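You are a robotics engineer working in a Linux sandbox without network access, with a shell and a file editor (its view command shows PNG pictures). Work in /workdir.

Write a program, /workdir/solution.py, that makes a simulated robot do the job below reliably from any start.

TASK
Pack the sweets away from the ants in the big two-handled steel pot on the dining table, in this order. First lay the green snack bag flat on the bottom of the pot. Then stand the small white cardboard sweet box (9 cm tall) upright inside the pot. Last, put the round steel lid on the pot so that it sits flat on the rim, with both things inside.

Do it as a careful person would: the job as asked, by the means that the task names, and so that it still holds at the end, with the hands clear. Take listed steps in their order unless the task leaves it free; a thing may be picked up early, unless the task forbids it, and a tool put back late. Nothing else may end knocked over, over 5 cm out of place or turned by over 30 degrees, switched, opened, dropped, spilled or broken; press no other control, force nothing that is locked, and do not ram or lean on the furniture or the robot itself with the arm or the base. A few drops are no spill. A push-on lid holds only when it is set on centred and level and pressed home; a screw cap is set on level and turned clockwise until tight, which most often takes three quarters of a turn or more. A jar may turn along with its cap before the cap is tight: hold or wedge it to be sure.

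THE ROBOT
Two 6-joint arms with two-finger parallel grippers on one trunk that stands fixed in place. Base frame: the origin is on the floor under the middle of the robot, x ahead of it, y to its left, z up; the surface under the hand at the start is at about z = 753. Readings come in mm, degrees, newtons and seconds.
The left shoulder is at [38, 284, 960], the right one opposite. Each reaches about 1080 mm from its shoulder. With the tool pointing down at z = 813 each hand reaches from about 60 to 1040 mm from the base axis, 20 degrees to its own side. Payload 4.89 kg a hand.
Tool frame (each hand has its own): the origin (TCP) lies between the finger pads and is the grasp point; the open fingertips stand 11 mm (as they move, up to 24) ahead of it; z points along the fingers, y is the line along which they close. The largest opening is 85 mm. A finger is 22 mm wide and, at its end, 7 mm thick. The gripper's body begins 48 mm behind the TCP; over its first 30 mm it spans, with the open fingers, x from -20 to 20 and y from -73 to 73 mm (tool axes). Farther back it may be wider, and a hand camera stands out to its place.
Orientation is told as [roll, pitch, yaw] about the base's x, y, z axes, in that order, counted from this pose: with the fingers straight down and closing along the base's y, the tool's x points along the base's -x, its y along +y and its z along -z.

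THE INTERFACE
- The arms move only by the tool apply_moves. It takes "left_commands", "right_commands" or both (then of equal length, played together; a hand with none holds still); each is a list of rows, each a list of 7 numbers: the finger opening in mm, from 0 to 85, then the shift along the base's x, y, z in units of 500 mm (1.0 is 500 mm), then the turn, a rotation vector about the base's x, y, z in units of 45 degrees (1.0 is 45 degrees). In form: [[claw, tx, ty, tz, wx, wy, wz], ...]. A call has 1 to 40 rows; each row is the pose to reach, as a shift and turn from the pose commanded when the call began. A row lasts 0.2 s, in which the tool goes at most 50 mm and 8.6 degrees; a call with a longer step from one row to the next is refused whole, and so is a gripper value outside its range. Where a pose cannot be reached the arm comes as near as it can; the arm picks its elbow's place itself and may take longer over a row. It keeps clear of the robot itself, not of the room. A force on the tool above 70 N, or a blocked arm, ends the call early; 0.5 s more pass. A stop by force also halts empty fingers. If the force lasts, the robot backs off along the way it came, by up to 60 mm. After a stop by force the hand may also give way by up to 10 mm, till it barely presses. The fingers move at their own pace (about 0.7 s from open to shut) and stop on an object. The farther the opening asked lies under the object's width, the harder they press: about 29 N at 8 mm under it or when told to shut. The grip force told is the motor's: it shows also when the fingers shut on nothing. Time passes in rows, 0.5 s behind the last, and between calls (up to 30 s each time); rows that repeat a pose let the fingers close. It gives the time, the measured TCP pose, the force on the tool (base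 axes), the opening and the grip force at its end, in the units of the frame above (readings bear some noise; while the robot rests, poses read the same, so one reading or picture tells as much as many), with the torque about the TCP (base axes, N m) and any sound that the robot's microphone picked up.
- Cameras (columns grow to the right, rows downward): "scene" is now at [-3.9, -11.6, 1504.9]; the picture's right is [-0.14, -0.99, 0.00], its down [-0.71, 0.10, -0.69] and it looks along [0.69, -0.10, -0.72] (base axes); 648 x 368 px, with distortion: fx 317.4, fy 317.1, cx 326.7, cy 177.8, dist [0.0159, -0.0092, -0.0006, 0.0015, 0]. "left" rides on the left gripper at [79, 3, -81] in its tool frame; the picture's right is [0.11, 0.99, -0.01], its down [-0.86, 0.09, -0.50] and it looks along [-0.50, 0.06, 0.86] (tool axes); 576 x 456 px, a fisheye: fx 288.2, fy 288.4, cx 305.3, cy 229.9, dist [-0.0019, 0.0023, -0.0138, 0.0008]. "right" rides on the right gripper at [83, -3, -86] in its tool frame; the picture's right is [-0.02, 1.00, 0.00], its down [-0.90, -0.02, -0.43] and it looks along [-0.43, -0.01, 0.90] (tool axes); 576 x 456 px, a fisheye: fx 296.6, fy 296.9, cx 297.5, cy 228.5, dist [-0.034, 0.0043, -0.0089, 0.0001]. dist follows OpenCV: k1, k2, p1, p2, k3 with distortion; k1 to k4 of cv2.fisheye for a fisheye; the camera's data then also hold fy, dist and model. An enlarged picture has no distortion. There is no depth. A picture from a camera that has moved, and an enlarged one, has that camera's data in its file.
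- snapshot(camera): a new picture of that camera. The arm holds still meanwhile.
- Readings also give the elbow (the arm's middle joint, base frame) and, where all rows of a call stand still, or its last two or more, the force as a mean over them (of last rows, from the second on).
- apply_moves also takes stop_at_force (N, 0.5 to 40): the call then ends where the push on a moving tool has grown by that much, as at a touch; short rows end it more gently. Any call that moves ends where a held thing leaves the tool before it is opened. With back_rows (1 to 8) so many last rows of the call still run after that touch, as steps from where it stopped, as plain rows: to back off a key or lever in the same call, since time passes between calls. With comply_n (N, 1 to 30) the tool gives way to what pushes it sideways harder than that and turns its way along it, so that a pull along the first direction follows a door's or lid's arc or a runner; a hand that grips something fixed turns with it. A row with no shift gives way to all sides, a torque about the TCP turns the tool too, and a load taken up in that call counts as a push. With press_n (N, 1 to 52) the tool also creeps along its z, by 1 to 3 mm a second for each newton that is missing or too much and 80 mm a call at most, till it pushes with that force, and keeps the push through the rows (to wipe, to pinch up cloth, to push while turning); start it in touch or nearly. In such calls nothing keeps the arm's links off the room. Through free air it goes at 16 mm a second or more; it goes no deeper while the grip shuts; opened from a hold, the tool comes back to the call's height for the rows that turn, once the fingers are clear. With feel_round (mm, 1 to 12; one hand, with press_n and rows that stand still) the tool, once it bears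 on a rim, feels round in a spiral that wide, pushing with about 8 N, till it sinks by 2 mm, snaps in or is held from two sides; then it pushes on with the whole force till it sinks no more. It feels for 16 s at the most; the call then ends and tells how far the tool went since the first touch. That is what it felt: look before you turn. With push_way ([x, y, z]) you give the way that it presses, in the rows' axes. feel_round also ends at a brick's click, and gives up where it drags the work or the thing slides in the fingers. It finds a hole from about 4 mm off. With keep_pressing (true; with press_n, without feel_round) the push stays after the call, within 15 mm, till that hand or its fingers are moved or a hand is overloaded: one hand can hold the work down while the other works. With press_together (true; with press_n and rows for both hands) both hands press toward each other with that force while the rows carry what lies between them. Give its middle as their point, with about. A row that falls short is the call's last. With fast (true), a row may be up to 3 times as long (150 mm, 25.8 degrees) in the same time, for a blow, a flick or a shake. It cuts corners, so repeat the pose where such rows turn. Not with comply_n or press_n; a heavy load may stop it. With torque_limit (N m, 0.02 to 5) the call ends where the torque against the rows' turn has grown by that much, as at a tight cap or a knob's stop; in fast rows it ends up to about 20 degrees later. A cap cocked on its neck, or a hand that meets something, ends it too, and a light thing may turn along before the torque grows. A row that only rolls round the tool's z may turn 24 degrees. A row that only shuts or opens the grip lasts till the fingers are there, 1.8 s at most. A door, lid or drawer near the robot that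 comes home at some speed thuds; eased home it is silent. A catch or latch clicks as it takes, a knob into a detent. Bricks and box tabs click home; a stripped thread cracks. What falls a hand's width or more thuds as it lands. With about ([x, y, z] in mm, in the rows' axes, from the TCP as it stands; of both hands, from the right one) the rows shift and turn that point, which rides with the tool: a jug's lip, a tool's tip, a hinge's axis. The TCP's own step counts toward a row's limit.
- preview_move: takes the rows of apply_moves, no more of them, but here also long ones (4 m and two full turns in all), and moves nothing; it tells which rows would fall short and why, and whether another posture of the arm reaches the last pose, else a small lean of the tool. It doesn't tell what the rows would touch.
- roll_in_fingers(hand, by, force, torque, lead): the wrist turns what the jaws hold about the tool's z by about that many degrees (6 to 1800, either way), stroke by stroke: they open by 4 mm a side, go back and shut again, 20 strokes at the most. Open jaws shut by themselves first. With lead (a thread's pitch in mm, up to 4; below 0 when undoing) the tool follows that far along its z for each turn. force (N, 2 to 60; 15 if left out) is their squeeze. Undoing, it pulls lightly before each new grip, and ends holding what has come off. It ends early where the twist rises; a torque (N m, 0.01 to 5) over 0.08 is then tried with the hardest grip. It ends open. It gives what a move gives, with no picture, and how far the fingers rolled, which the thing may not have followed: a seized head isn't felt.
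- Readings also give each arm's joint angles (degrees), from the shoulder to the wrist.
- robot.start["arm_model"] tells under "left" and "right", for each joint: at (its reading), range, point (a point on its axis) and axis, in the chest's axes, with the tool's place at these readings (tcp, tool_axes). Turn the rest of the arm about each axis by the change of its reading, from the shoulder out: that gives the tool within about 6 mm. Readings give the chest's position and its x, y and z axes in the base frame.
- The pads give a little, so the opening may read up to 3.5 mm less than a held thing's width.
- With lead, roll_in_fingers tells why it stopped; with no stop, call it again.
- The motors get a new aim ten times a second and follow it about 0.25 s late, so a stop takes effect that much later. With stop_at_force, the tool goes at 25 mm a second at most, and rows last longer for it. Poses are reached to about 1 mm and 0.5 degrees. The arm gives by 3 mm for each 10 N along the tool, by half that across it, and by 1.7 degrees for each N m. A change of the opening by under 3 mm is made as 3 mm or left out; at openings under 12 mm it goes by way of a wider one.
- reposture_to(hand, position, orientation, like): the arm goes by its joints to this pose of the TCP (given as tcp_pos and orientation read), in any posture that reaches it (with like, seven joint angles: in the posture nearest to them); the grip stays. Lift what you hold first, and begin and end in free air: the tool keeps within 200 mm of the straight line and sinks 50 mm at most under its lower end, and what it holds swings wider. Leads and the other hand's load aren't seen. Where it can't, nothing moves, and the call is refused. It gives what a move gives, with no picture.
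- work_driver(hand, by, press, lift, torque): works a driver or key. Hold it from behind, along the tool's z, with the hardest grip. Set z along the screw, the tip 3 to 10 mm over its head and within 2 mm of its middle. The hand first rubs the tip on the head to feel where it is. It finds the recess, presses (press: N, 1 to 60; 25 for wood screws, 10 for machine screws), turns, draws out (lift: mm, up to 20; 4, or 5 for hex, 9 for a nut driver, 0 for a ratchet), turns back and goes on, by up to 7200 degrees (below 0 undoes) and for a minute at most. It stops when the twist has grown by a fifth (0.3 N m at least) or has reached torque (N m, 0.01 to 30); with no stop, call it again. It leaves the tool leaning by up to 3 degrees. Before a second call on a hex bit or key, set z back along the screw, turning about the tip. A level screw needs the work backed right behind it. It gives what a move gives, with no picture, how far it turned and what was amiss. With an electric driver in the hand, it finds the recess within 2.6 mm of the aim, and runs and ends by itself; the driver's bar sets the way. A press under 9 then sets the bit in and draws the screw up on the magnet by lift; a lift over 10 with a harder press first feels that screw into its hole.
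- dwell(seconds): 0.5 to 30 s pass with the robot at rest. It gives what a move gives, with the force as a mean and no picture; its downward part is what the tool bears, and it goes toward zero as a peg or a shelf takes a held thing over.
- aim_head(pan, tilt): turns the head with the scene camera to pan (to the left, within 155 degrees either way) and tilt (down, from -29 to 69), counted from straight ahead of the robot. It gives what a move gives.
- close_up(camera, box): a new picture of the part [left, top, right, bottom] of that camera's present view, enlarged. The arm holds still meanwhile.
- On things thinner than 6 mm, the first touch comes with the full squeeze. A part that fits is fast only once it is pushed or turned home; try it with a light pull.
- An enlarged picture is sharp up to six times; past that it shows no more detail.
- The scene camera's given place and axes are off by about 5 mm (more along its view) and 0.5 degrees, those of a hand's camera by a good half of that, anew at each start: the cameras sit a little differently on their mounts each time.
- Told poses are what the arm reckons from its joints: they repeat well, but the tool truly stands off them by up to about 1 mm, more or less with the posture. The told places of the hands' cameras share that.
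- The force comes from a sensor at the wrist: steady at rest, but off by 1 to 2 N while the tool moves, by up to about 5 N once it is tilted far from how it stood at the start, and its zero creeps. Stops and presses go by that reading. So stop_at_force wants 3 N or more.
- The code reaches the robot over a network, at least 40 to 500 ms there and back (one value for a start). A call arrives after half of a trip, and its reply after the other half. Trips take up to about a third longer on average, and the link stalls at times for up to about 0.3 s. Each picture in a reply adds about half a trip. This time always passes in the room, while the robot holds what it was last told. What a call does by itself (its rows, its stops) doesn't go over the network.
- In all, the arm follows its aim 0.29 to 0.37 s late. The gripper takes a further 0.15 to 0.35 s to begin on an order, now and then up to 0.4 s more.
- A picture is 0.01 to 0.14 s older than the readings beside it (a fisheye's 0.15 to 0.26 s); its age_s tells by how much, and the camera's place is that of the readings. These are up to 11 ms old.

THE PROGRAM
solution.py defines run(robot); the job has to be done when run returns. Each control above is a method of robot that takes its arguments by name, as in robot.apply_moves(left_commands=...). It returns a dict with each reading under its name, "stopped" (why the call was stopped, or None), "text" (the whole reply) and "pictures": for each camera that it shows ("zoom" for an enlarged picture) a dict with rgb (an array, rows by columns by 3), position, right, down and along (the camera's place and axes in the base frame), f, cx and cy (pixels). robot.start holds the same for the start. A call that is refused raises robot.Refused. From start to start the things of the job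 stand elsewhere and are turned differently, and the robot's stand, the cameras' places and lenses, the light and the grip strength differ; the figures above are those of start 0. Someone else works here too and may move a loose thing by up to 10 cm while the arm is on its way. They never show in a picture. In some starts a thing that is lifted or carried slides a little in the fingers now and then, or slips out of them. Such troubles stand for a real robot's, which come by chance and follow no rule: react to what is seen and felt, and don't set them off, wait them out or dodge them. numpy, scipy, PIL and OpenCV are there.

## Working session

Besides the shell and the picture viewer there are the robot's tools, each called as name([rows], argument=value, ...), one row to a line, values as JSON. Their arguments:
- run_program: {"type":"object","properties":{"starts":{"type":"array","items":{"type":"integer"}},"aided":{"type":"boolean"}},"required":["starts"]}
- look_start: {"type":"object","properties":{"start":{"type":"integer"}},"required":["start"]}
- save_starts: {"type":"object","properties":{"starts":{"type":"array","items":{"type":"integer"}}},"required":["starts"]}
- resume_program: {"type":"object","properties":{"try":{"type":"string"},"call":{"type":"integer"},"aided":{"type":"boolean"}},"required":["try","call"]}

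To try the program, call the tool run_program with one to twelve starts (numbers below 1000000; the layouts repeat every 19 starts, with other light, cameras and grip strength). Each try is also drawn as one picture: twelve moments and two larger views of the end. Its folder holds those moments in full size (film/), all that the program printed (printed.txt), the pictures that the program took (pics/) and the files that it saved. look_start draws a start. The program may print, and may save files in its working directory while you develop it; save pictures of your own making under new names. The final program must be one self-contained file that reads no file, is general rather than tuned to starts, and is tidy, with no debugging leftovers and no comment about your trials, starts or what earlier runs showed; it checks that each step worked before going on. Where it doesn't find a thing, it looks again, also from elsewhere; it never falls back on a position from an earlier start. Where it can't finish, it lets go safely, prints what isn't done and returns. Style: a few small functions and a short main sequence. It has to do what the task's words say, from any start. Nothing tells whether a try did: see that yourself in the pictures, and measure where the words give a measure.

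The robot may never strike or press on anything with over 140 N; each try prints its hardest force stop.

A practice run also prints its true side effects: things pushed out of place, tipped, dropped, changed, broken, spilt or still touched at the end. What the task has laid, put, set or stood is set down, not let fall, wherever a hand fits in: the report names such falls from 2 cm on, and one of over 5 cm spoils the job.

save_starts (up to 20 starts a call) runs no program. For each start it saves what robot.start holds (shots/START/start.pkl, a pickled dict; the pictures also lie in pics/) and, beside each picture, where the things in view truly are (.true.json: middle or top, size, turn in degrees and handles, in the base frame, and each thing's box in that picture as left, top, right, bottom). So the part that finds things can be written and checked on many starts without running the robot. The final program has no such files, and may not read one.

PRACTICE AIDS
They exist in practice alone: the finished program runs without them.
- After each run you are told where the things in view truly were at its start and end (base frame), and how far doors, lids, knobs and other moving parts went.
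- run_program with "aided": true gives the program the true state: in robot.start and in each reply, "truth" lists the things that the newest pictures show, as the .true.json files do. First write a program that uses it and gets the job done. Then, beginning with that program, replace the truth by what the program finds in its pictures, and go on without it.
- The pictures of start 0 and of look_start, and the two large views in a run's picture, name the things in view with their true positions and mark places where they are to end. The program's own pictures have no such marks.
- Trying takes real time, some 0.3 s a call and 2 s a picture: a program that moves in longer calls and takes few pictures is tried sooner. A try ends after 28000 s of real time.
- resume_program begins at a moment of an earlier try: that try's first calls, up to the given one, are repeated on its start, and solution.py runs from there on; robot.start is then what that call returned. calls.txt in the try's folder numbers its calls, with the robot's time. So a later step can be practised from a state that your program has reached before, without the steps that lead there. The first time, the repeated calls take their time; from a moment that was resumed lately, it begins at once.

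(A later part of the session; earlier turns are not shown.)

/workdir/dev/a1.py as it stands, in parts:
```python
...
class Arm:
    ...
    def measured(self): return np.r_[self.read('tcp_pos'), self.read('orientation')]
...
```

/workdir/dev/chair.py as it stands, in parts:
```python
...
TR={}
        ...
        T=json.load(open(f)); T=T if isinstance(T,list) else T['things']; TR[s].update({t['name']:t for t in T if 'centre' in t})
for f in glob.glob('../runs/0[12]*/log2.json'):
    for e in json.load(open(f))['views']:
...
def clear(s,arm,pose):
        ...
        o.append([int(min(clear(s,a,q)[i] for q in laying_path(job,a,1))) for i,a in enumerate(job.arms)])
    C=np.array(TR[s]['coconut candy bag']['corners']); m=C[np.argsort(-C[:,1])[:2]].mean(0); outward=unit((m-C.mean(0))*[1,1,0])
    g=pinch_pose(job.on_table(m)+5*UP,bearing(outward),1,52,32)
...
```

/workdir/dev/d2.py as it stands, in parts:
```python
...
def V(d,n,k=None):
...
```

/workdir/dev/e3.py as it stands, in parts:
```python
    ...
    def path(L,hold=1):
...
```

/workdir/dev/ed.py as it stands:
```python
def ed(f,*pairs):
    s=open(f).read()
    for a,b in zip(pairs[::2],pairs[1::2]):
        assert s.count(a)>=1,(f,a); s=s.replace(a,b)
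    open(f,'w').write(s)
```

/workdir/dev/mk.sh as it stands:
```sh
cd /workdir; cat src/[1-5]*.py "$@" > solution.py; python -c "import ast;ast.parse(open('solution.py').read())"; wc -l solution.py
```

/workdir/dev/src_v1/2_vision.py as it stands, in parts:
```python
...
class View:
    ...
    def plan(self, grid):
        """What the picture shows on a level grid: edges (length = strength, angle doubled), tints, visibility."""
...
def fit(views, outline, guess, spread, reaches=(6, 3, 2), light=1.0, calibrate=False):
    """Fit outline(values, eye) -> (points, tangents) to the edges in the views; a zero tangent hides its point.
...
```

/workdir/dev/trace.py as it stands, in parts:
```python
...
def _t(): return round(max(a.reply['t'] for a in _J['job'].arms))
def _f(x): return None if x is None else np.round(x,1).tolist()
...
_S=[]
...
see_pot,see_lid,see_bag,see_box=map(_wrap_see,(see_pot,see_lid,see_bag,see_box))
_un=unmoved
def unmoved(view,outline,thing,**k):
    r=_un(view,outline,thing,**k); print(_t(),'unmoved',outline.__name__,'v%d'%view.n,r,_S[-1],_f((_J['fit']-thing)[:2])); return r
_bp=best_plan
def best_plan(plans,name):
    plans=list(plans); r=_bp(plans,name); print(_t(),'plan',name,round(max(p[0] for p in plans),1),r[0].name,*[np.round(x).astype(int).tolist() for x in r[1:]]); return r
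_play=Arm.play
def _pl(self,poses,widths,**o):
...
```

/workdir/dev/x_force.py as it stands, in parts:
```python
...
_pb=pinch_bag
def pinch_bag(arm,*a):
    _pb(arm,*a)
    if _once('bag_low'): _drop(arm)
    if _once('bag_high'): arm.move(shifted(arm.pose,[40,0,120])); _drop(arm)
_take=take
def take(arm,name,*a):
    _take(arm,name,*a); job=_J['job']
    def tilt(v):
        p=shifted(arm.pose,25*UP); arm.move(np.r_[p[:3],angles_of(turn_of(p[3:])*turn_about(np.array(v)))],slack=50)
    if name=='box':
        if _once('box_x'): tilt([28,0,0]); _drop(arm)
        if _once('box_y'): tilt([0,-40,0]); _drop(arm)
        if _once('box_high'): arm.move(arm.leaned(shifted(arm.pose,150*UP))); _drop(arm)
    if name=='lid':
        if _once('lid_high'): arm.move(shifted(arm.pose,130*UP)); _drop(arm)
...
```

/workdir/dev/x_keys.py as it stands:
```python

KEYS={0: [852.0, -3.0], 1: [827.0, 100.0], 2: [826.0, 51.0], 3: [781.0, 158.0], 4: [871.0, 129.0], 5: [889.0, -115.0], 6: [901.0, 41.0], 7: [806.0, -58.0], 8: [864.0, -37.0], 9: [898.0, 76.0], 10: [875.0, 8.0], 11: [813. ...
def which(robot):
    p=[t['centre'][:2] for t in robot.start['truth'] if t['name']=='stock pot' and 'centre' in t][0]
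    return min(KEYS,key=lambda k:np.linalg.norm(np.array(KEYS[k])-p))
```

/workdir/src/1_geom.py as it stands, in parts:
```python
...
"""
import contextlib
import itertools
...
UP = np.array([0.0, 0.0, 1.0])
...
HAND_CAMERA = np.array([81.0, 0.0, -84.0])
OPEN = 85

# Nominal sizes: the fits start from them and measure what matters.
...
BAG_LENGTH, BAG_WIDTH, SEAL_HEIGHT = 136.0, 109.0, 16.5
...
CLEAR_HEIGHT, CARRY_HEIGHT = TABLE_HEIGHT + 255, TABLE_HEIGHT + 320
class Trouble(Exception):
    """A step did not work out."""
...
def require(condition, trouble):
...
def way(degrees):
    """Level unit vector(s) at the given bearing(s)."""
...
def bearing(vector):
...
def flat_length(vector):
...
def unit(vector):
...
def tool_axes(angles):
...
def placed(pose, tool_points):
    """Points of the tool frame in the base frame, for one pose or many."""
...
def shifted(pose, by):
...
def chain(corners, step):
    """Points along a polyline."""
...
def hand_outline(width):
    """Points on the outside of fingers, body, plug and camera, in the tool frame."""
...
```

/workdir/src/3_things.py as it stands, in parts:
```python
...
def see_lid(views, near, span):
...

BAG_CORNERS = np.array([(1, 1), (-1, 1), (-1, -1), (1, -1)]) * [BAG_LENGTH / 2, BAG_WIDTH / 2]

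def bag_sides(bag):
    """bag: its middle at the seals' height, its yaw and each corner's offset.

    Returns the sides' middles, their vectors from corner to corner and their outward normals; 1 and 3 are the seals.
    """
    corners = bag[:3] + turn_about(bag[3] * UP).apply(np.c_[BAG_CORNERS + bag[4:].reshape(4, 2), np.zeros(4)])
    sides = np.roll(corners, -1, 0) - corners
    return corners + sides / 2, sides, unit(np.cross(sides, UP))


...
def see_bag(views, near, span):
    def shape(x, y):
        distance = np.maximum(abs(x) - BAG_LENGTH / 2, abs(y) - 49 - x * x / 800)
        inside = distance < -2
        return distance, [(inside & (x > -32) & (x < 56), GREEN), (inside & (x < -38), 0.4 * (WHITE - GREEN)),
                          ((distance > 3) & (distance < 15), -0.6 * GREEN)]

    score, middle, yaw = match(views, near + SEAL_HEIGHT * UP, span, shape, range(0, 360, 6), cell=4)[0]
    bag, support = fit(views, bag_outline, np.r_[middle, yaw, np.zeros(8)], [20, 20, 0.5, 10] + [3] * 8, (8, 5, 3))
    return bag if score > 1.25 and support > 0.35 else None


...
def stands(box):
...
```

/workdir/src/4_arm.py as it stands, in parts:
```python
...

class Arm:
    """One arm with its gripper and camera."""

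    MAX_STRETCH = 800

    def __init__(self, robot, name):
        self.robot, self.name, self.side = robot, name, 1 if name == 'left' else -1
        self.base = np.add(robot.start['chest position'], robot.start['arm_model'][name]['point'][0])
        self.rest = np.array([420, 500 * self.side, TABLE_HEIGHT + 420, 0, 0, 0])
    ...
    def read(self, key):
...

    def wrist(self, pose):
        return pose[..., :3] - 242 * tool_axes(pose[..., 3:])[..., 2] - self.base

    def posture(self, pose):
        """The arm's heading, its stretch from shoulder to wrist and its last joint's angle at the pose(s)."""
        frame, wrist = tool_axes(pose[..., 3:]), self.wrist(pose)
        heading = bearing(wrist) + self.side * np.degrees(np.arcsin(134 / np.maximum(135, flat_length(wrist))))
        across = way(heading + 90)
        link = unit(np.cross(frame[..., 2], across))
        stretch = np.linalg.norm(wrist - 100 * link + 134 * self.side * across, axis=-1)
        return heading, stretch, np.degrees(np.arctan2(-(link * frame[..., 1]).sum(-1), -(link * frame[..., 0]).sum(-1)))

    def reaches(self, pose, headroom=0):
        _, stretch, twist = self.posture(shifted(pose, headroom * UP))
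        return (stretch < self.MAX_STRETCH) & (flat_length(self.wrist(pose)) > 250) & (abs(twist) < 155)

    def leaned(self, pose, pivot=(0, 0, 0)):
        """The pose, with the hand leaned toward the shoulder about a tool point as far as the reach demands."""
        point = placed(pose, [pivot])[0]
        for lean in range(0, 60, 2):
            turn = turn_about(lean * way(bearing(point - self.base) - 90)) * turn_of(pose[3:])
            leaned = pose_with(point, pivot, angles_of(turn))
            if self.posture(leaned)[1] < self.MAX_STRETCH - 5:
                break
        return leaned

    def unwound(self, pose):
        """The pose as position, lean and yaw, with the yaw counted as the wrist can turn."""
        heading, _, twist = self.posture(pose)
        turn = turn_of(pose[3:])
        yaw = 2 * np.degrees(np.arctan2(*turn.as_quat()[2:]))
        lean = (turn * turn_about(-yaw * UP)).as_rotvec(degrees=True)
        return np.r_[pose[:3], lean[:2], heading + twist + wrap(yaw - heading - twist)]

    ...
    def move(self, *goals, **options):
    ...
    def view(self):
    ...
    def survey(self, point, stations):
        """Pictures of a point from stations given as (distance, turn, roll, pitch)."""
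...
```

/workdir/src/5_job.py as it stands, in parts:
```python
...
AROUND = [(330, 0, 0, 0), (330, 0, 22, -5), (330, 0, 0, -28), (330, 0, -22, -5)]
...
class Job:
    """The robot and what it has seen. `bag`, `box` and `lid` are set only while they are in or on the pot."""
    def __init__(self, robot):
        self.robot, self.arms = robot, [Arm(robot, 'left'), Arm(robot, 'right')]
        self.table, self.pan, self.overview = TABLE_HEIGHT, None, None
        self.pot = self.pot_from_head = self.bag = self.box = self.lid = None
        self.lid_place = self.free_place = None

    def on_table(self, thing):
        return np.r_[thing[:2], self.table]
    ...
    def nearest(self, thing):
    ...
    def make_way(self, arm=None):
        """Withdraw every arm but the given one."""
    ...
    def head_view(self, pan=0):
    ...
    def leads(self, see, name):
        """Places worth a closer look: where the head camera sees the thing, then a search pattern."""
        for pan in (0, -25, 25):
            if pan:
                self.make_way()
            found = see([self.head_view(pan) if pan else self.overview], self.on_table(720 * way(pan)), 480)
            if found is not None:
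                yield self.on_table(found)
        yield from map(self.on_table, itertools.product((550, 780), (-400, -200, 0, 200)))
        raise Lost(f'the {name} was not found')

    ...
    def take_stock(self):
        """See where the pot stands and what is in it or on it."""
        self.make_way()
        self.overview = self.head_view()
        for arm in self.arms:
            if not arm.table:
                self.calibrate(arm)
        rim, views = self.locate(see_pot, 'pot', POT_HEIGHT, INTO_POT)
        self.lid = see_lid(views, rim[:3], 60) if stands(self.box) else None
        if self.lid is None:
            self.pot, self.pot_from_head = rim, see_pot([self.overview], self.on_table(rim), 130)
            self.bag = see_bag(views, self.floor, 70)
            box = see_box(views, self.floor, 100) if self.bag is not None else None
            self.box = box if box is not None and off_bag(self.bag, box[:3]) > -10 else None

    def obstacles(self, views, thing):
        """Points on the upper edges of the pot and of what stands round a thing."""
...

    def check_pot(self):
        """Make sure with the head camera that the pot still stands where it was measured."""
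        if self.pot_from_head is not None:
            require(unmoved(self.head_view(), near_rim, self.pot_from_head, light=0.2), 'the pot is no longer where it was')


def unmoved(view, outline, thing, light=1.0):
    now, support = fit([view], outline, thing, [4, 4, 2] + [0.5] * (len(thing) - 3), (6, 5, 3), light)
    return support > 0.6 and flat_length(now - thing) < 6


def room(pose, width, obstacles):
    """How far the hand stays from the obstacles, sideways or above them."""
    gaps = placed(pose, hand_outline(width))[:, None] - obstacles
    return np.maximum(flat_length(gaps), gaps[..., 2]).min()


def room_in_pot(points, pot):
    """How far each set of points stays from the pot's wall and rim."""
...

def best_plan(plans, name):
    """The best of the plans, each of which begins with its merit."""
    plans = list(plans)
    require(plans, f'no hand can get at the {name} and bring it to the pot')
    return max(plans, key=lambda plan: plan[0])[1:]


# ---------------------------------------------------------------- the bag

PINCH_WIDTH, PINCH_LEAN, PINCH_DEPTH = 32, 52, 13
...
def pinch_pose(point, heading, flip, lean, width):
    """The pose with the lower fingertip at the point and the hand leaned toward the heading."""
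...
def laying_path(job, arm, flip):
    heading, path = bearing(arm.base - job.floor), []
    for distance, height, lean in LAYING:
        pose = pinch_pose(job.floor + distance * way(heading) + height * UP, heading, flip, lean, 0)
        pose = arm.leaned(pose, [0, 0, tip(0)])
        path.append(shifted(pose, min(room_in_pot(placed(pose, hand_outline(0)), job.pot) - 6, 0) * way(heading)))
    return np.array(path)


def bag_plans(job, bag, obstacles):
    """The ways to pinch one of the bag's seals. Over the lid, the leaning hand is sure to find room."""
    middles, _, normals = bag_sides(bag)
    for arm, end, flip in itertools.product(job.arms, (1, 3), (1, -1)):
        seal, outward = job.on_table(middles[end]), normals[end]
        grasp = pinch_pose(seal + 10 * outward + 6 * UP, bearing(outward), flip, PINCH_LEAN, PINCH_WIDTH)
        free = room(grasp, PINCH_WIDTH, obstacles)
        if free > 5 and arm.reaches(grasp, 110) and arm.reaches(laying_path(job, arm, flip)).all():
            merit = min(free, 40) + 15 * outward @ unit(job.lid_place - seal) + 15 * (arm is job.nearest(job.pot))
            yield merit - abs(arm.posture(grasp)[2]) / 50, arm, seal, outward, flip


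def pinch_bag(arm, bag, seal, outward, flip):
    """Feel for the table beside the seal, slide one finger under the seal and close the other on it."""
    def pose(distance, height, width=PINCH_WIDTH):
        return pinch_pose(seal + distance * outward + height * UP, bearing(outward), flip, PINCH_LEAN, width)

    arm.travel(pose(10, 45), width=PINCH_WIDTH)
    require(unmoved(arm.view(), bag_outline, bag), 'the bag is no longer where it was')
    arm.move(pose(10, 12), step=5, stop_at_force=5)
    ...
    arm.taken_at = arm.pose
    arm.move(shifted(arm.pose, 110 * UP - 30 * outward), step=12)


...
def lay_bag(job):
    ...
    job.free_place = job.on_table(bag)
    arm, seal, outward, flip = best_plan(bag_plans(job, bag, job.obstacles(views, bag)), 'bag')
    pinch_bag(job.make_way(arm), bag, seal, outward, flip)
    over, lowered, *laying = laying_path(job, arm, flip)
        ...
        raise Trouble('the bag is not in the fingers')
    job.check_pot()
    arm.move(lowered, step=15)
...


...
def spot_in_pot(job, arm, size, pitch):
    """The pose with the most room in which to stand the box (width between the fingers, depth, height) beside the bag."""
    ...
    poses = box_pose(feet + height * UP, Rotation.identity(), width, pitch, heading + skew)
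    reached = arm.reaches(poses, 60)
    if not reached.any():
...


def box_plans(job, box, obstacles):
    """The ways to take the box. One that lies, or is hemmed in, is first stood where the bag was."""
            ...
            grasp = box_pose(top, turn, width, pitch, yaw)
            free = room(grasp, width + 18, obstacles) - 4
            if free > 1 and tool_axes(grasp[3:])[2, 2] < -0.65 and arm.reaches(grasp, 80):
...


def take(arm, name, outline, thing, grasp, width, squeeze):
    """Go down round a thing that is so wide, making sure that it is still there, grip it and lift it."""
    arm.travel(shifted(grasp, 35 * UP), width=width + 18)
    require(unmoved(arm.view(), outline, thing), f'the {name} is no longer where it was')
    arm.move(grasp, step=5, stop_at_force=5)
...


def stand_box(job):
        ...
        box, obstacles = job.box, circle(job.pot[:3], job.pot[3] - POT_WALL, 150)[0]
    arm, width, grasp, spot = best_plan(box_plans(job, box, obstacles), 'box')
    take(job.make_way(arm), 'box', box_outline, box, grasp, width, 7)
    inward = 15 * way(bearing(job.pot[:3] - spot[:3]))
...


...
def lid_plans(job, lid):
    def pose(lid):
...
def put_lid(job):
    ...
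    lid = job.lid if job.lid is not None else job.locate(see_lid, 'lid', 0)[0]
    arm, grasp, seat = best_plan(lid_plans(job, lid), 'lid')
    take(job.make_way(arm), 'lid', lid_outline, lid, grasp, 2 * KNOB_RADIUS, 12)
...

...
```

View /workdir/dev/v.png

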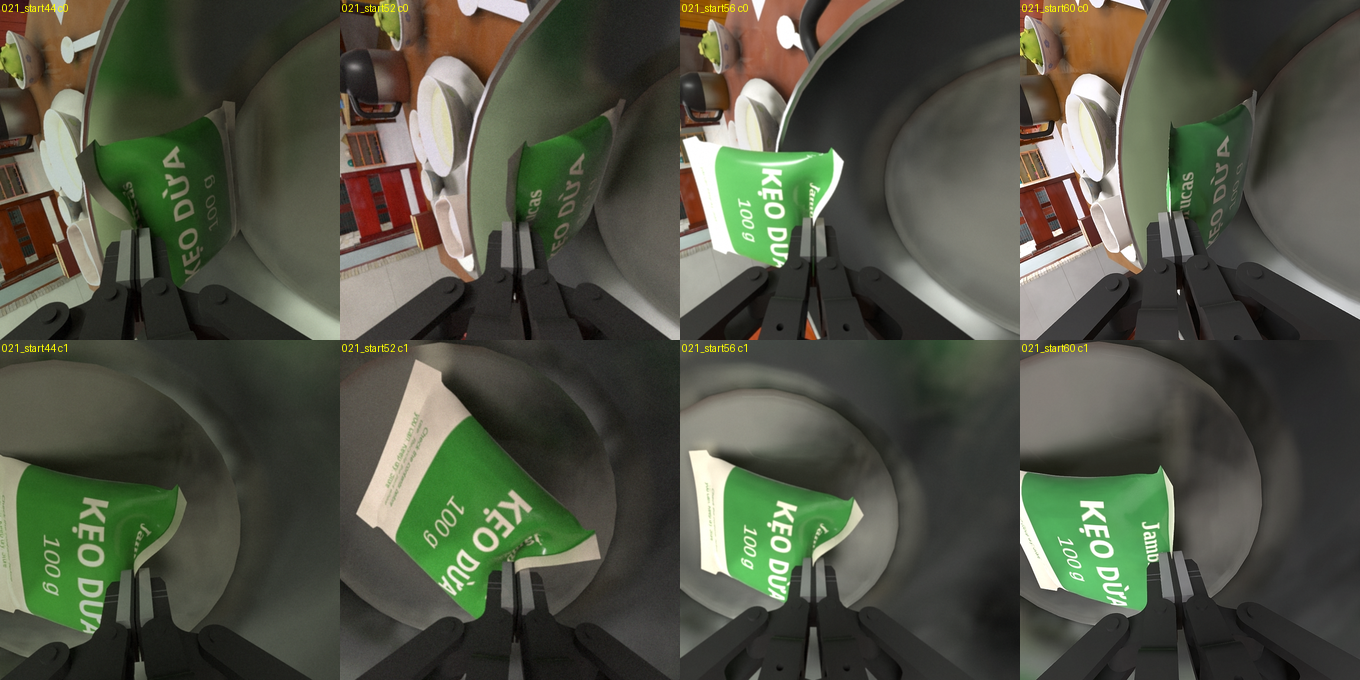

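```bash
cd /workdir && cp -r src dev/src_v2 && python3 - <<'E'
import sys,re; sys.path.insert(0,'dev')
from ed import ed
ed('src/3_things.py',
"BAG_CORNERS = np.array([(1, 1), (-1, 1), (-1, -1), (1, -1)]) * [BAG_LENGTH / 2, BAG_WIDTH / 2]",
"BAG_CORNERS = np.array([(1, 1, 0), (-1, 1, 0), (-1, -1, 0), (1, -1, 0)]) * [BAG_LENGTH / 2, BAG_WIDTH / 2, 0]",
"np.c_[BAG_CORNERS + bag[4:].reshape(4, 2), np.zeros(4)]","BAG_CORNERS + bag[4:].reshape(4, 3)",
"""    bag, support = fit(views, bag_outline, np.r_[middle, yaw, np.zeros(8)], [20, 20, 0.5, 10] + [3] * 8, (8, 5, 3))""",
"""    spread = [20, 20, 0.5, 10] + [3, 3, 6 if len(views) > 1 else 0.5] * 4
    bag, support = fit(views, bag_outline, np.r_[middle, yaw, np.zeros(12)], spread, (8, 5, 3))""")
ed('src/4_arm.py',
'''    def wrist(self, pose):
        return pose[..., :3] - 242 * tool_axes(pose[..., 3:])[..., 2] - self.base

    def posture(self, pose):
        """The arm's heading, its stretch from shoulder to wrist and its last joint's angle at the pose(s)."""
        frame, wrist = tool_axes(pose[..., 3:]), self.wrist(pose)
        heading = bearing(wrist) + self.side * np.degrees(np.arcsin(134 / np.maximum(135, flat_length(wrist))))
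        across = way(heading + 90)
        link = unit(np.cross(frame[..., 2], across))
        stretch = np.linalg.norm(wrist - 100 * link + 134 * self.side * across, axis=-1)
        return heading, stretch, np.degrees(np.arctan2(-(link * frame[..., 1]).sum(-1), -(link * frame[..., 0]).sum(-1)))

    def reaches(self, pose, headroom=0):
        _, stretch, twist = self.posture(shifted(pose, headroom * UP))
        return (stretch < self.MAX_STRETCH) & (flat_length(self.wrist(pose)) > 250) & (abs(twist) < 155)
''',
'''    def posture(self, pose):
        """At the pose(s): the arm's heading, its stretch, its last joint's angle and the middles of its three wrist joints."""
        frame = tool_axes(pose[..., 3:])
        wrist = pose[..., :3] - 242 * frame[..., 2] - self.base
        heading = bearing(wrist) + self.side * np.degrees(np.arcsin(134 / np.maximum(135, flat_length(wrist))))
        across = way(heading + 90)
        link = unit(np.cross(frame[..., 2], across))
        joints = np.stack([wrist, wrist - 100 * link, wrist - 100 * link + 134 * self.side * across])
        twist = np.degrees(np.arctan2(-(link * frame[..., 1]).sum(-1), -(link * frame[..., 0]).sum(-1)))
        return Posture(heading, np.linalg.norm(joints[2], axis=-1), twist, self.base + joints)

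    def reaches(self, pose, headroom=0):
        _, stretch, twist, joints = self.posture(shifted(pose, headroom * UP))
        return (stretch < self.MAX_STRETCH) & (flat_length(joints[0] - self.base) > 250) & (abs(twist) < 155)
''',
"self.posture(leaned)[1] <","self.posture(leaned).stretch <",
"heading, _, twist = self.posture(pose)","heading, _, twist, _ = self.posture(pose)",
'''class Arm:''','''Posture = collections.namedtuple('Posture', 'heading stretch twist joints')


class Arm:''')
ed('src/1_geom.py',"import contextlib","import collections\nimport contextlib","OPEN = 85\n","OPEN, WRIST_RADIUS = 85, 45\n")
s=open('src/5_job.py').read()
s=re.sub(r'LAYING = .*?\]\n','LAYING = [(10, 295, 36), (5, 160, 33), (-72, 142, 32), (-75, 127, 32), (-42, 116, 32), (-6, 99, 27), (14, 82, 17),\n          (27, 63, 8), (34, 46, 1)]\n',s,count=1,flags=re.S)
open('src/5_job.py','w').write(s)
ed('src/5_job.py',
"arm.posture(grasp)[2]","arm.posture(grasp).twist",
"        self.lid_place = self.free_place = None\n","        self.lid_place = self.free_place = None\n        self.doubted, self.tried = [], []\n",
'''        """Places worth a closer look: where the head camera sees the thing, then a search pattern."""''',
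'''        """Places worth a closer look: where the head camera sees the thing, then where a hand's does from high up."""''',
'''        yield from map(self.on_table, itertools.product((550, 780), (-400, -200, 0, 200)))
''',
'''        for place in map(self.on_table, itertools.product((550, 800), (-400, -130, 140))):
            found = see(self.make_way(self.nearest(place)).survey(place + 120 * UP, AROUND), place, 200)
            if found is not None:
                yield self.on_table(found)
''',
"see_lid(views, rim[:3], 60)","see_lid(views, rim[:3], 120)",
'''    def check_pot(self):
        """Make sure with the head camera that the pot still stands where it was measured."""
        if self.pot_from_head is not None:
            require(unmoved(self.head_view(), near_rim, self.pot_from_head, light=0.2), 'the pot is no longer where it was')


def unmoved(view, outline, thing, light=1.0):
    now, support = fit([view], outline, thing, [4, 4, 2] + [0.5] * (len(thing) - 3), (6, 5, 3), light)
    return support > 0.6 and flat_length(now - thing) < 6


def room(pose, width, obstacles):
    """How far the hand stays from the obstacles, sideways or above them."""
    gaps = placed(pose, hand_outline(width))[:, None] - obstacles
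    return np.maximum(flat_length(gaps), gaps[..., 2]).min()
''',
'''    def confirm(self, name, view, outline, thing, light=1.0):
        """Make sure that a thing is still where it was measured. A place that was doubted and measured again stands."""
        now, support = fit([view], outline, thing, [4, 4, 2] + [0.5] * (len(thing) - 3), (6, 5, 3), light)
        measured_again = any(np.linalg.norm(thing[:3] - place) < 3 for place in self.doubted)
        if (support < 0.6 or flat_length(now - thing) > 6) and not measured_again:
            self.doubted.append(thing[:3])
            raise Trouble(f'the {name} is no longer where it was')

    def confirm_pot(self):
        if self.pot_from_head is not None:
            self.confirm('pot', self.head_view(), near_rim, self.pot_from_head, light=0.2)

    def choose(self, name, plans):
        """The best of the plans (merit, arm, grasp, ...). A grasp like one that was tried before counts for less."""
        def merit(plan):
            alike = [np.linalg.norm(tool_axes(plan[2][3:]) - axes) < 0.2 for thing, axes in self.tried if thing == name]
            return plan[0] - 2 * sum(alike) ** 3

        best = max(plans, key=merit, default=None)
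        require(best, f'no hand can get at the {name} and bring it to the pot')
        self.tried.append((name, tool_axes(best[2][3:])))
        self.make_way(best[1])
        return best[1:]


def room(arm, pose, width, obstacles):
    """How far hand and wrist stay from the obstacles, sideways or above them."""
    def gap(points):
        offsets = points[:, None] - obstacles
        return np.maximum(flat_length(offsets), offsets[..., 2]).min()

    return min(gap(placed(pose, hand_outline(width))), gap(chain(arm.posture(pose).joints, 25)) - WRIST_RADIUS)
''',
'''def best_plan(plans, name):
    """The best of the plans, each of which begins with its merit."""
    plans = list(plans)
    require(plans, f'no hand can get at the {name} and bring it to the pot')
    return max(plans, key=lambda plan: plan[0])[1:]


''','',
"job.check_pot()","job.confirm_pot()",
"heading, path = bearing(arm.base - job.floor), []","heading, path = bearing(-job.floor), []",
)
E
sed -n '/^def laying_path/,$p' src/5_job.py | head -5; cat dev/t_plan.py
```

```text
def laying_path(job, arm, flip):
    heading, path = bearing(-job.floor), []
    for distance, height, lean in LAYING:
        pose = pinch_pose(job.floor + distance * way(heading) + height * UP, heading, flip, lean, 0)
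        pose = arm.leaned(pose, [0, 0, tip(0)])
import glob,json,pickle,time,types
for f in sorted(glob.glob('/workdir/src/[1-5]*.py')): exec(open(f).read())
np.set_printoptions(precision=0,suppress=True,linewidth=220,legacy='1.25')
for k in range(19):
    st=pickle.load(open(f'shots/{k}/start.pkl','rb')); T={}
    for f in glob.glob(f'shots/{k}/**/*.true.json',recursive=True):
        d=json.load(open(f)); d=d if isinstance(d,list) else d.get('things',d)
        for t in d: T[t['name']]=t
    job=Job(types.SimpleNamespace(start=st)); p=T['stock pot']; job.table=p['foot_top_z'][0]; job.pot=np.r_[p['centre'][:2],job.table+150,117.5]
    arm=job.nearest(job.pot); P=laying_path(job,arm,1)
    lid=np.r_[T['pot lid']['centre'][:2],job.table,119,0,0]; a,g,s=best_plan(lid_plans(job,lid),'lid')
    print(k,job.pot[:2],arm.name,arm.posture(P)[1].max().round(),room_in_pot(placed(P,hand_outline(0)),job.pot),np.degrees(np.arccos(-tool_axes(P[:,3:])[:,2,2])),a.name,s[4].round())
```

```bash
cd /workdir && python3 - <<'E'
import sys,re; sys.path.insert(0,'dev')
from ed import ed
ed('src/5_job.py',
'''    """The ways to pinch one of the bag's seals. Over the lid, the leaning hand is sure to find room."""''',
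'''    """The ways to pinch a seal that stands off the table. Over the lid, the leaning hand is sure to find room."""''',
"free = room(grasp, PINCH_WIDTH, obstacles)","free = room(arm, grasp, PINCH_WIDTH, obstacles)",
'''            yield merit - abs(arm.posture(grasp).twist) / 50, arm, seal, outward, flip


def pinch_bag(arm, bag, seal, outward, flip):''',
'''            droop = max(job.table + 11 - middles[end, 2], 0)
            yield merit - 12 * droop - abs(arm.posture(grasp).twist) / 50, arm, grasp, seal, outward, flip


def pinch_bag(job, arm, bag, seal, outward, flip):''',
'''    def pose(distance, height, width=PINCH_WIDTH):
        return pinch_pose(seal + distance * outward + height * UP, bearing(outward), flip, PINCH_LEAN, width)''',
'''    def pose(distance, height, width=PINCH_WIDTH, lean=PINCH_LEAN):
        return pinch_pose(seal + distance * outward + height * UP, bearing(outward), flip, lean, width)''',
"require(unmoved(arm.view(), bag_outline, bag), 'the bag is no longer where it was')","job.confirm('bag', arm.view(), bag_outline, bag)",
"arm.move(shifted(arm.pose, 110 * UP - 30 * outward), step=12)","arm.move(pose(-20, 70, 0), pose(-45, 130, 0, 33), step=12)",
'''    arm, seal, outward, flip = best_plan(bag_plans(job, bag, job.obstacles(views, bag)), 'bag')
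    pinch_bag(job.make_way(arm), bag, seal, outward, flip)''',
'''    arm, _, seal, outward, flip = job.choose('bag', bag_plans(job, bag, job.obstacles(views, bag)))
    pinch_bag(job, arm, bag, seal, outward, flip)''',
"reached = arm.reaches(poses, 60)","reached = arm.reaches(poses, 60) & (arm.posture(poses).joints[..., 2].min(0) > CLEAR_HEIGHT + 25)",
"room(grasp, width + 18, obstacles)","room(arm, grasp, width + 18, obstacles)",
"def take(arm, name,","def take(job, arm, name,",
"require(unmoved(arm.view(), outline, thing), f'the {name} is no longer where it was')","job.confirm(name, arm.view(), outline, thing)",
"best_plan(box_plans(job, box, obstacles), 'box')","job.choose('box', box_plans(job, box, obstacles))",
"best_plan(lid_plans(job, lid), 'lid')","job.choose('lid', lid_plans(job, lid))",
"take(job.make_way(arm), ","take(job, arm, ")
ed('dev/trace.py',
'''_un=unmoved
def unmoved(view,outline,thing,**k):
    r=_un(view,outline,thing,**k); print(_t(),'unmoved',outline.__name__,'v%d'%view.n,r,_S[-1],_f((_J['fit']-thing)[:2])); return r
_bp=best_plan
def best_plan(plans,name):
    plans=list(plans); r=_bp(plans,name); print(_t(),'plan',name,round(max(p[0] for p in plans),1),r[0].name,*[np.round(x).astype(int).tolist() for x in r[1:]]); return r
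''','''_un=Job.confirm
def _conf(self,name,view,outline,thing,**k):
    r=False
    try: _un(self,name,view,outline,thing,**k); r=True
    finally: print(_t(),'unmoved',outline.__name__,'v%d'%view.n,r,_S[-1],_f((_J['fit']-thing)[:2]))
Job.confirm=_conf
_bp=Job.choose
def _ch(self,name,plans):
    plans=list(plans); r=_bp(self,name,plans); print(_t(),'plan',name,round(max(p[0] for p in plans),1),r[0].name,*[np.round(x).astype(int).tolist() for x in r[1:]]); return r
Job.choose=_ch
''')
ed('dev/x_force.py',"def pinch_bag(arm,*a):\n    _pb(arm,*a)","def pinch_bag(job,arm,*a):\n    _pb(job,arm,*a)","def take(arm,name,*a):\n    _take(arm,name,*a); job=_J['job']","def take(job,arm,name,*a):\n    _take(job,arm,name,*a)")
E
cd dev; cat > t_plan.py <<'E'
from chair import *
for s in range(19):
    p=TR[s]['stock pot']; job.table=p['foot_top_z'][0]; job.pot=np.r_[p['centre'][:2],job.table+150,117.5]
    arm=job.nearest(job.pot); P=laying_path(job,arm,1); hd=bearing(-job.floor)
    job.bag=np.r_[job.floor-12*way(hd)+16*UP,hd,np.zeros(12)]
    sp=[[spot_in_pot(job,a,sz,pitch) for pitch in range(-32,33,8)] for a in job.arms for sz in ((48,29,87),(29,48,87))]
    cl=[min([clear(s,job.arms[i//2],q)[i//2] for f,q in r if f>0],default=999) for i,r in enumerate(sp)]
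    print(s,arm.name[0],[int(arm.reaches(laying_path(job,arm,f)).all()) for f in (1,-1)],room_in_pot(placed(P,hand_outline(0)),job.pot)[2:],np.degrees(np.arccos(-tool_axes(P[-2:,3:])[:,2,2])),'clr',[int(min(clear(s,a,q)[i] for q in laying_path(job,a,1))) for i,a in enumerate(job.arms)],'box',np.array([max(f for f,q in r) for r in sp]),np.array(cl))
E
python3 t_plan.py | tr -s ' ' | sed 's/\.//g'
cat > t_bagz.py <<'E'
from d2 import *
np.set_printoptions(precision=0)
for d in sorted(glob.glob('../runs/020_*'))+sorted(glob.glob('../runs/013_*'))[:5]:
    J=json.load(open(d+'/log2.json')); last=None
    for f,ns,near,span in J['calls']:
        if f=='see_bag' and len(ns)==4:
            T=J['views'][ns[-1]]['truth'].get('coconut candy bag')
            if not T or T==last or np.linalg.norm(np.subtract(T['centre'],near)[:2])>60: continue
            last=T; vs=V(d,ns[0],4); b=see_bag(vs,np.array(near),span)
            if b is None: print(d,'none'); continue
            m,s,o=bag_sides(b); C=m-s/2; TC=np.array(T['corners']); TC=TC[[np.linalg.norm(TC-c,axis=1).argmin() for c in C]]; r=[]
            for n in (1,2):
                if ns[-1]+n>=len(J['views']): continue
                v=V(d,ns[-1]+n)
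                if v.e['pose'] and v.e['width']<40:
                    now,sup=fit([v],bag_outline,b,[4,4,2]+[0.5]*13,(6,5,3)); r.append('%.2f/%.1f'%(sup,flat_length(now-b)))
            print(d[-7:],C[:,2]-near[2],TC[:,2]-near[2],'seal err',[round(float((m[i]-(TC[i]+TC[(i+1)%4])/2)@o[i]),1) for i in (1,3)],*r)
E
python3 t_bagz.py | tr -s ' '
```

```text
0 r [1, 1] [33 29 52 24 14 12 6] [8 1] clr [104, 128] box [11 4 11 4] [51 48 90 83]
1 l [1, 1] [33 29 52 24 14 12 6] [8 1] clr [999, 116] box [11 4 7 2] [999 999 98 100]
2 l [1, 1] [33 29 52 24 14 12 6] [8 1] clr [84, 176] box [11 4 11 4] [ 52 51 138 140]
3 l [1, 1] [33 29 52 24 14 12 6] [8 1] clr [102, 107] box [11 4 7 3] [ 60 41 94 110]
4 l [1, 1] [33 29 52 24 14 12 6] [8 1] clr [999, 122] box [11 4 -2 -4] [999 999 999 999]
5 r [1, 1] [33 29 52 24 14 12 6] [8 1] clr [58, 133] box [-2 -4 11 4] [999 999 89 83]
6 l [1, 1] [33 29 52 24 14 12 6] [8 1] clr [101, 137] box [ 7 3 1 -0] [ 41 43 161 999]
7 r [1, 1] [33 29 52 24 14 12 6] [8 1] clr [999, 158] box [11 4 11 4] [999 999 173 156]
8 r [1, 1] [33 29 52 24 14 12 6] [8 1] clr [999, 157] box [ 6 3 11 4] [999 999 122 130]
9 l [1, 1] [33 29 52 24 14 12 6] [8 1] clr [999, 129] box [11 4 -2 -4] [999 999 999 999]
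10 l [1, 1] [33 29 52 24 14 12 6] [8 1] clr [72, 168] box [6 3 6 2] [ 51 51 114 132]
11 r [1, 1] [33 29 52 24 14 12 6] [8 1] clr [91, 149] box [ 3 -0 11 4] [109 999 99 100]
12 l [1, 1] [33 29 52 24 14 12 6] [8 1] clr [86, 155] box [11 4 11 4] [ 55 54 142 149]
13 r [1, 1] [33 29 52 24 14 12 6] [8 1] clr [999, 120] box [11 4 11 4] [999 999 107 109]
14 l [1, 1] [33 29 52 24 14 12 6] [8 1] clr [102, 142] box [11 4 3 -1] [ 74 42 172 999]
15 l [1, 1] [33 29 52 24 14 12 6] [8 1] clr [89, 144] box [11 4 11 4] [ 42 42 129 129]
16 l [1, 1] [33 29 52 24 14 12 6] [8 1] clr [103, 137] box [11 4 6 2] [ 63 61 127 142]
17 r [1, 1] [33 29 52 24 14 12 6] [8 1] clr [93, 150] box [11 4 11 4] [ 44 46 136 135]
18 l [1, 1] [33 29 52 24 14 12 6] [8 1] clr [108, 81] box [ 11 4 -15 -15] [ 49 49 999 999]
start51 [12. 13. 16. 15.] [14. 15. 15. 14.] seal err [1.3, 0.2] 0.97/1.3 0.90/6.1
start51 [ 9. 14. 16. 16.] [10. 15. 15. 12.] seal err [1.3, -0.3] 0.94/2.3
start55 [14. 14. 17. 16.] [16. 16. 16. 15.] seal err [0.6, 1.1] 0.97/2.8 0.91/2.2
start55 [14. 21. 15. 13.] [20. 24. 14. 13.] seal err [1.3, 1.4] 0.66/4.4 0.72/3.9
start55 [17. 20. 15. 12.] [20. 25. 14. 12.] seal err [1.2, 1.5] 0.68/4.2 0.77/4.3
start55 [16. 20. 14. 12.] [20. 25. 14. 12.] seal err [1.6, 1.5] 0.66/4.1 0.75/4.0
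start57 [13. 14. 17. 16.] [15. 16. 16. 15.] seal err [1.4, -0.2] 0.93/2.5 0.96/2.5
start57 [ 6. 17. 18. 13.] [10. 19. 20. 3.] seal err [1.4, 0.1] 0.85/2.6 0.70/1.0
start57 [ 6. 17. 18. 14.] [ 8. 19. 20. 3.] seal err [1.7, -0.3] 0.87/2.8 0.71/0.4
start57 [ 6. 17. 18. 14.] [ 7. 19. 20. 3.] seal err [1.1, -0.3] 0.90/4.2 0.73/0.5
start57 [ 6. 17. 17. 15.] [ 7. 19. 19. 3.] seal err [1.5, -0.2] 0.88/4.0 0.72/2.4
../runs/020_start57 none
start58 [14. 15. 16. 16.] [16. 16. 16. 15.] seal err [-0.0, 0.3] 0.92/2.5 0.78/1.5
start58 [12. 14. 17. 7.] [ 3. 16. 16. 5.] seal err [0.2, 0.3] 0.88/7.8 0.79/5.8
start58 [13. 13. 17. 6.] [ 3. 16. 15. 5.] seal err [-0.3, 0.6] 0.82/4.6 0.70/4.3
start58 [14. 13. 16. 5.] [ 3. 16. 15. 5.] seal err [0.1, 0.8] 0.82/7.4 0.69/7.4
start58 [12. 14. 17. 6.] [ 3. 16. 16. 5.] seal err [-0.1, 0.9] 0.88/4.6 0.73/3.9
start58 [14. 14. 17. 5.] [ 3. 16. 15. 5.] seal err [-0.4, 0.8] 0.82/7.1 0.72/6.0
start58 [12. 14. 17. 7.] [ 3. 16. 16. 5.] seal err [-0.5, 1.0] 0.88/6.7 0.75/7.7
start58 [12. 14. 17. 6.] [ 3. 16. 15. 5.] seal err [-0.4, 1.2] 0.82/6.1 0.68/6.7
start58 [13. 13. 16. 4.] [ 3. 16. 15. 5.] seal err [-0.2, 1.3] 0.86/6.5 0.75/5.4
start58 [12. 14. 16. 8.] [ 3. 21. 15. 5.] seal err [0.6, 0.2] 0.80/7.0 0.79/6.7
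start60 [13. 13. 15. 14.] [16. 16. 16. 15.] seal err [1.3, 0.8] 0.97/0.5 0.94/0.1
start61 [13. 14. 16. 15.] [15. 16. 16. 15.] seal err [0.9, 1.2] 0.97/2.4 0.97/2.5
start62 [14. 14. 18. 16.] [15. 16. 16. 15.] seal err [0.6, 0.9] 0.97/0.9 0.96/1.1
start63 [13. 13. 15. 15.] [16. 16. 16. 16.] seal err [0.7, 2.1] 0.97/1.5 0.99/1.6
start19 [14. 14. 17. 16.] [15. 16. 16. 15.] seal err [0.8, 0.9] 0.97/1.2 0.96/1.8
start21 [13. 13. 17. 16.] [16. 16. 16. 16.] seal err [0.6, 1.5] 0.97/0.9 0.97/0.2
start22 [14. 14. 16. 15.] [17. 17. 17. 16.] seal err [-0.0, 1.2] 0.93/2.1 0.92/2.4
start29 [13. 13. 17. 17.] [17. 17. 17. 16.] seal err [2.1, 1.0] 0.95/2.2 0.93/1.6
start30 [15. 15. 17. 16.] [16. 17. 17. 16.] seal err [1.2, 0.8] 0.97/1.3 0.93/1.4
```

```bash
cd /workdir && sed -i 's/job.table + 11 - middles/job.table + 13 - middles/; s/flat_length(now - thing) > 6)/flat_length(now - thing) > 9)/' src/5_job.py && cat > dev/x_modes.py <<'E'

MODES={13:'bag_low lid_8',17:'bag_high lid_25',10:'lid_70',0:'box_pot_low',1:'bag_low',12:'box_pot',4:'box_pot_low'}
E
sh dev/mk.sh dev/trace.py dev/x_keys.py dev/x_modes.py dev/x_force.py
```

```text
1034 solution.py
```

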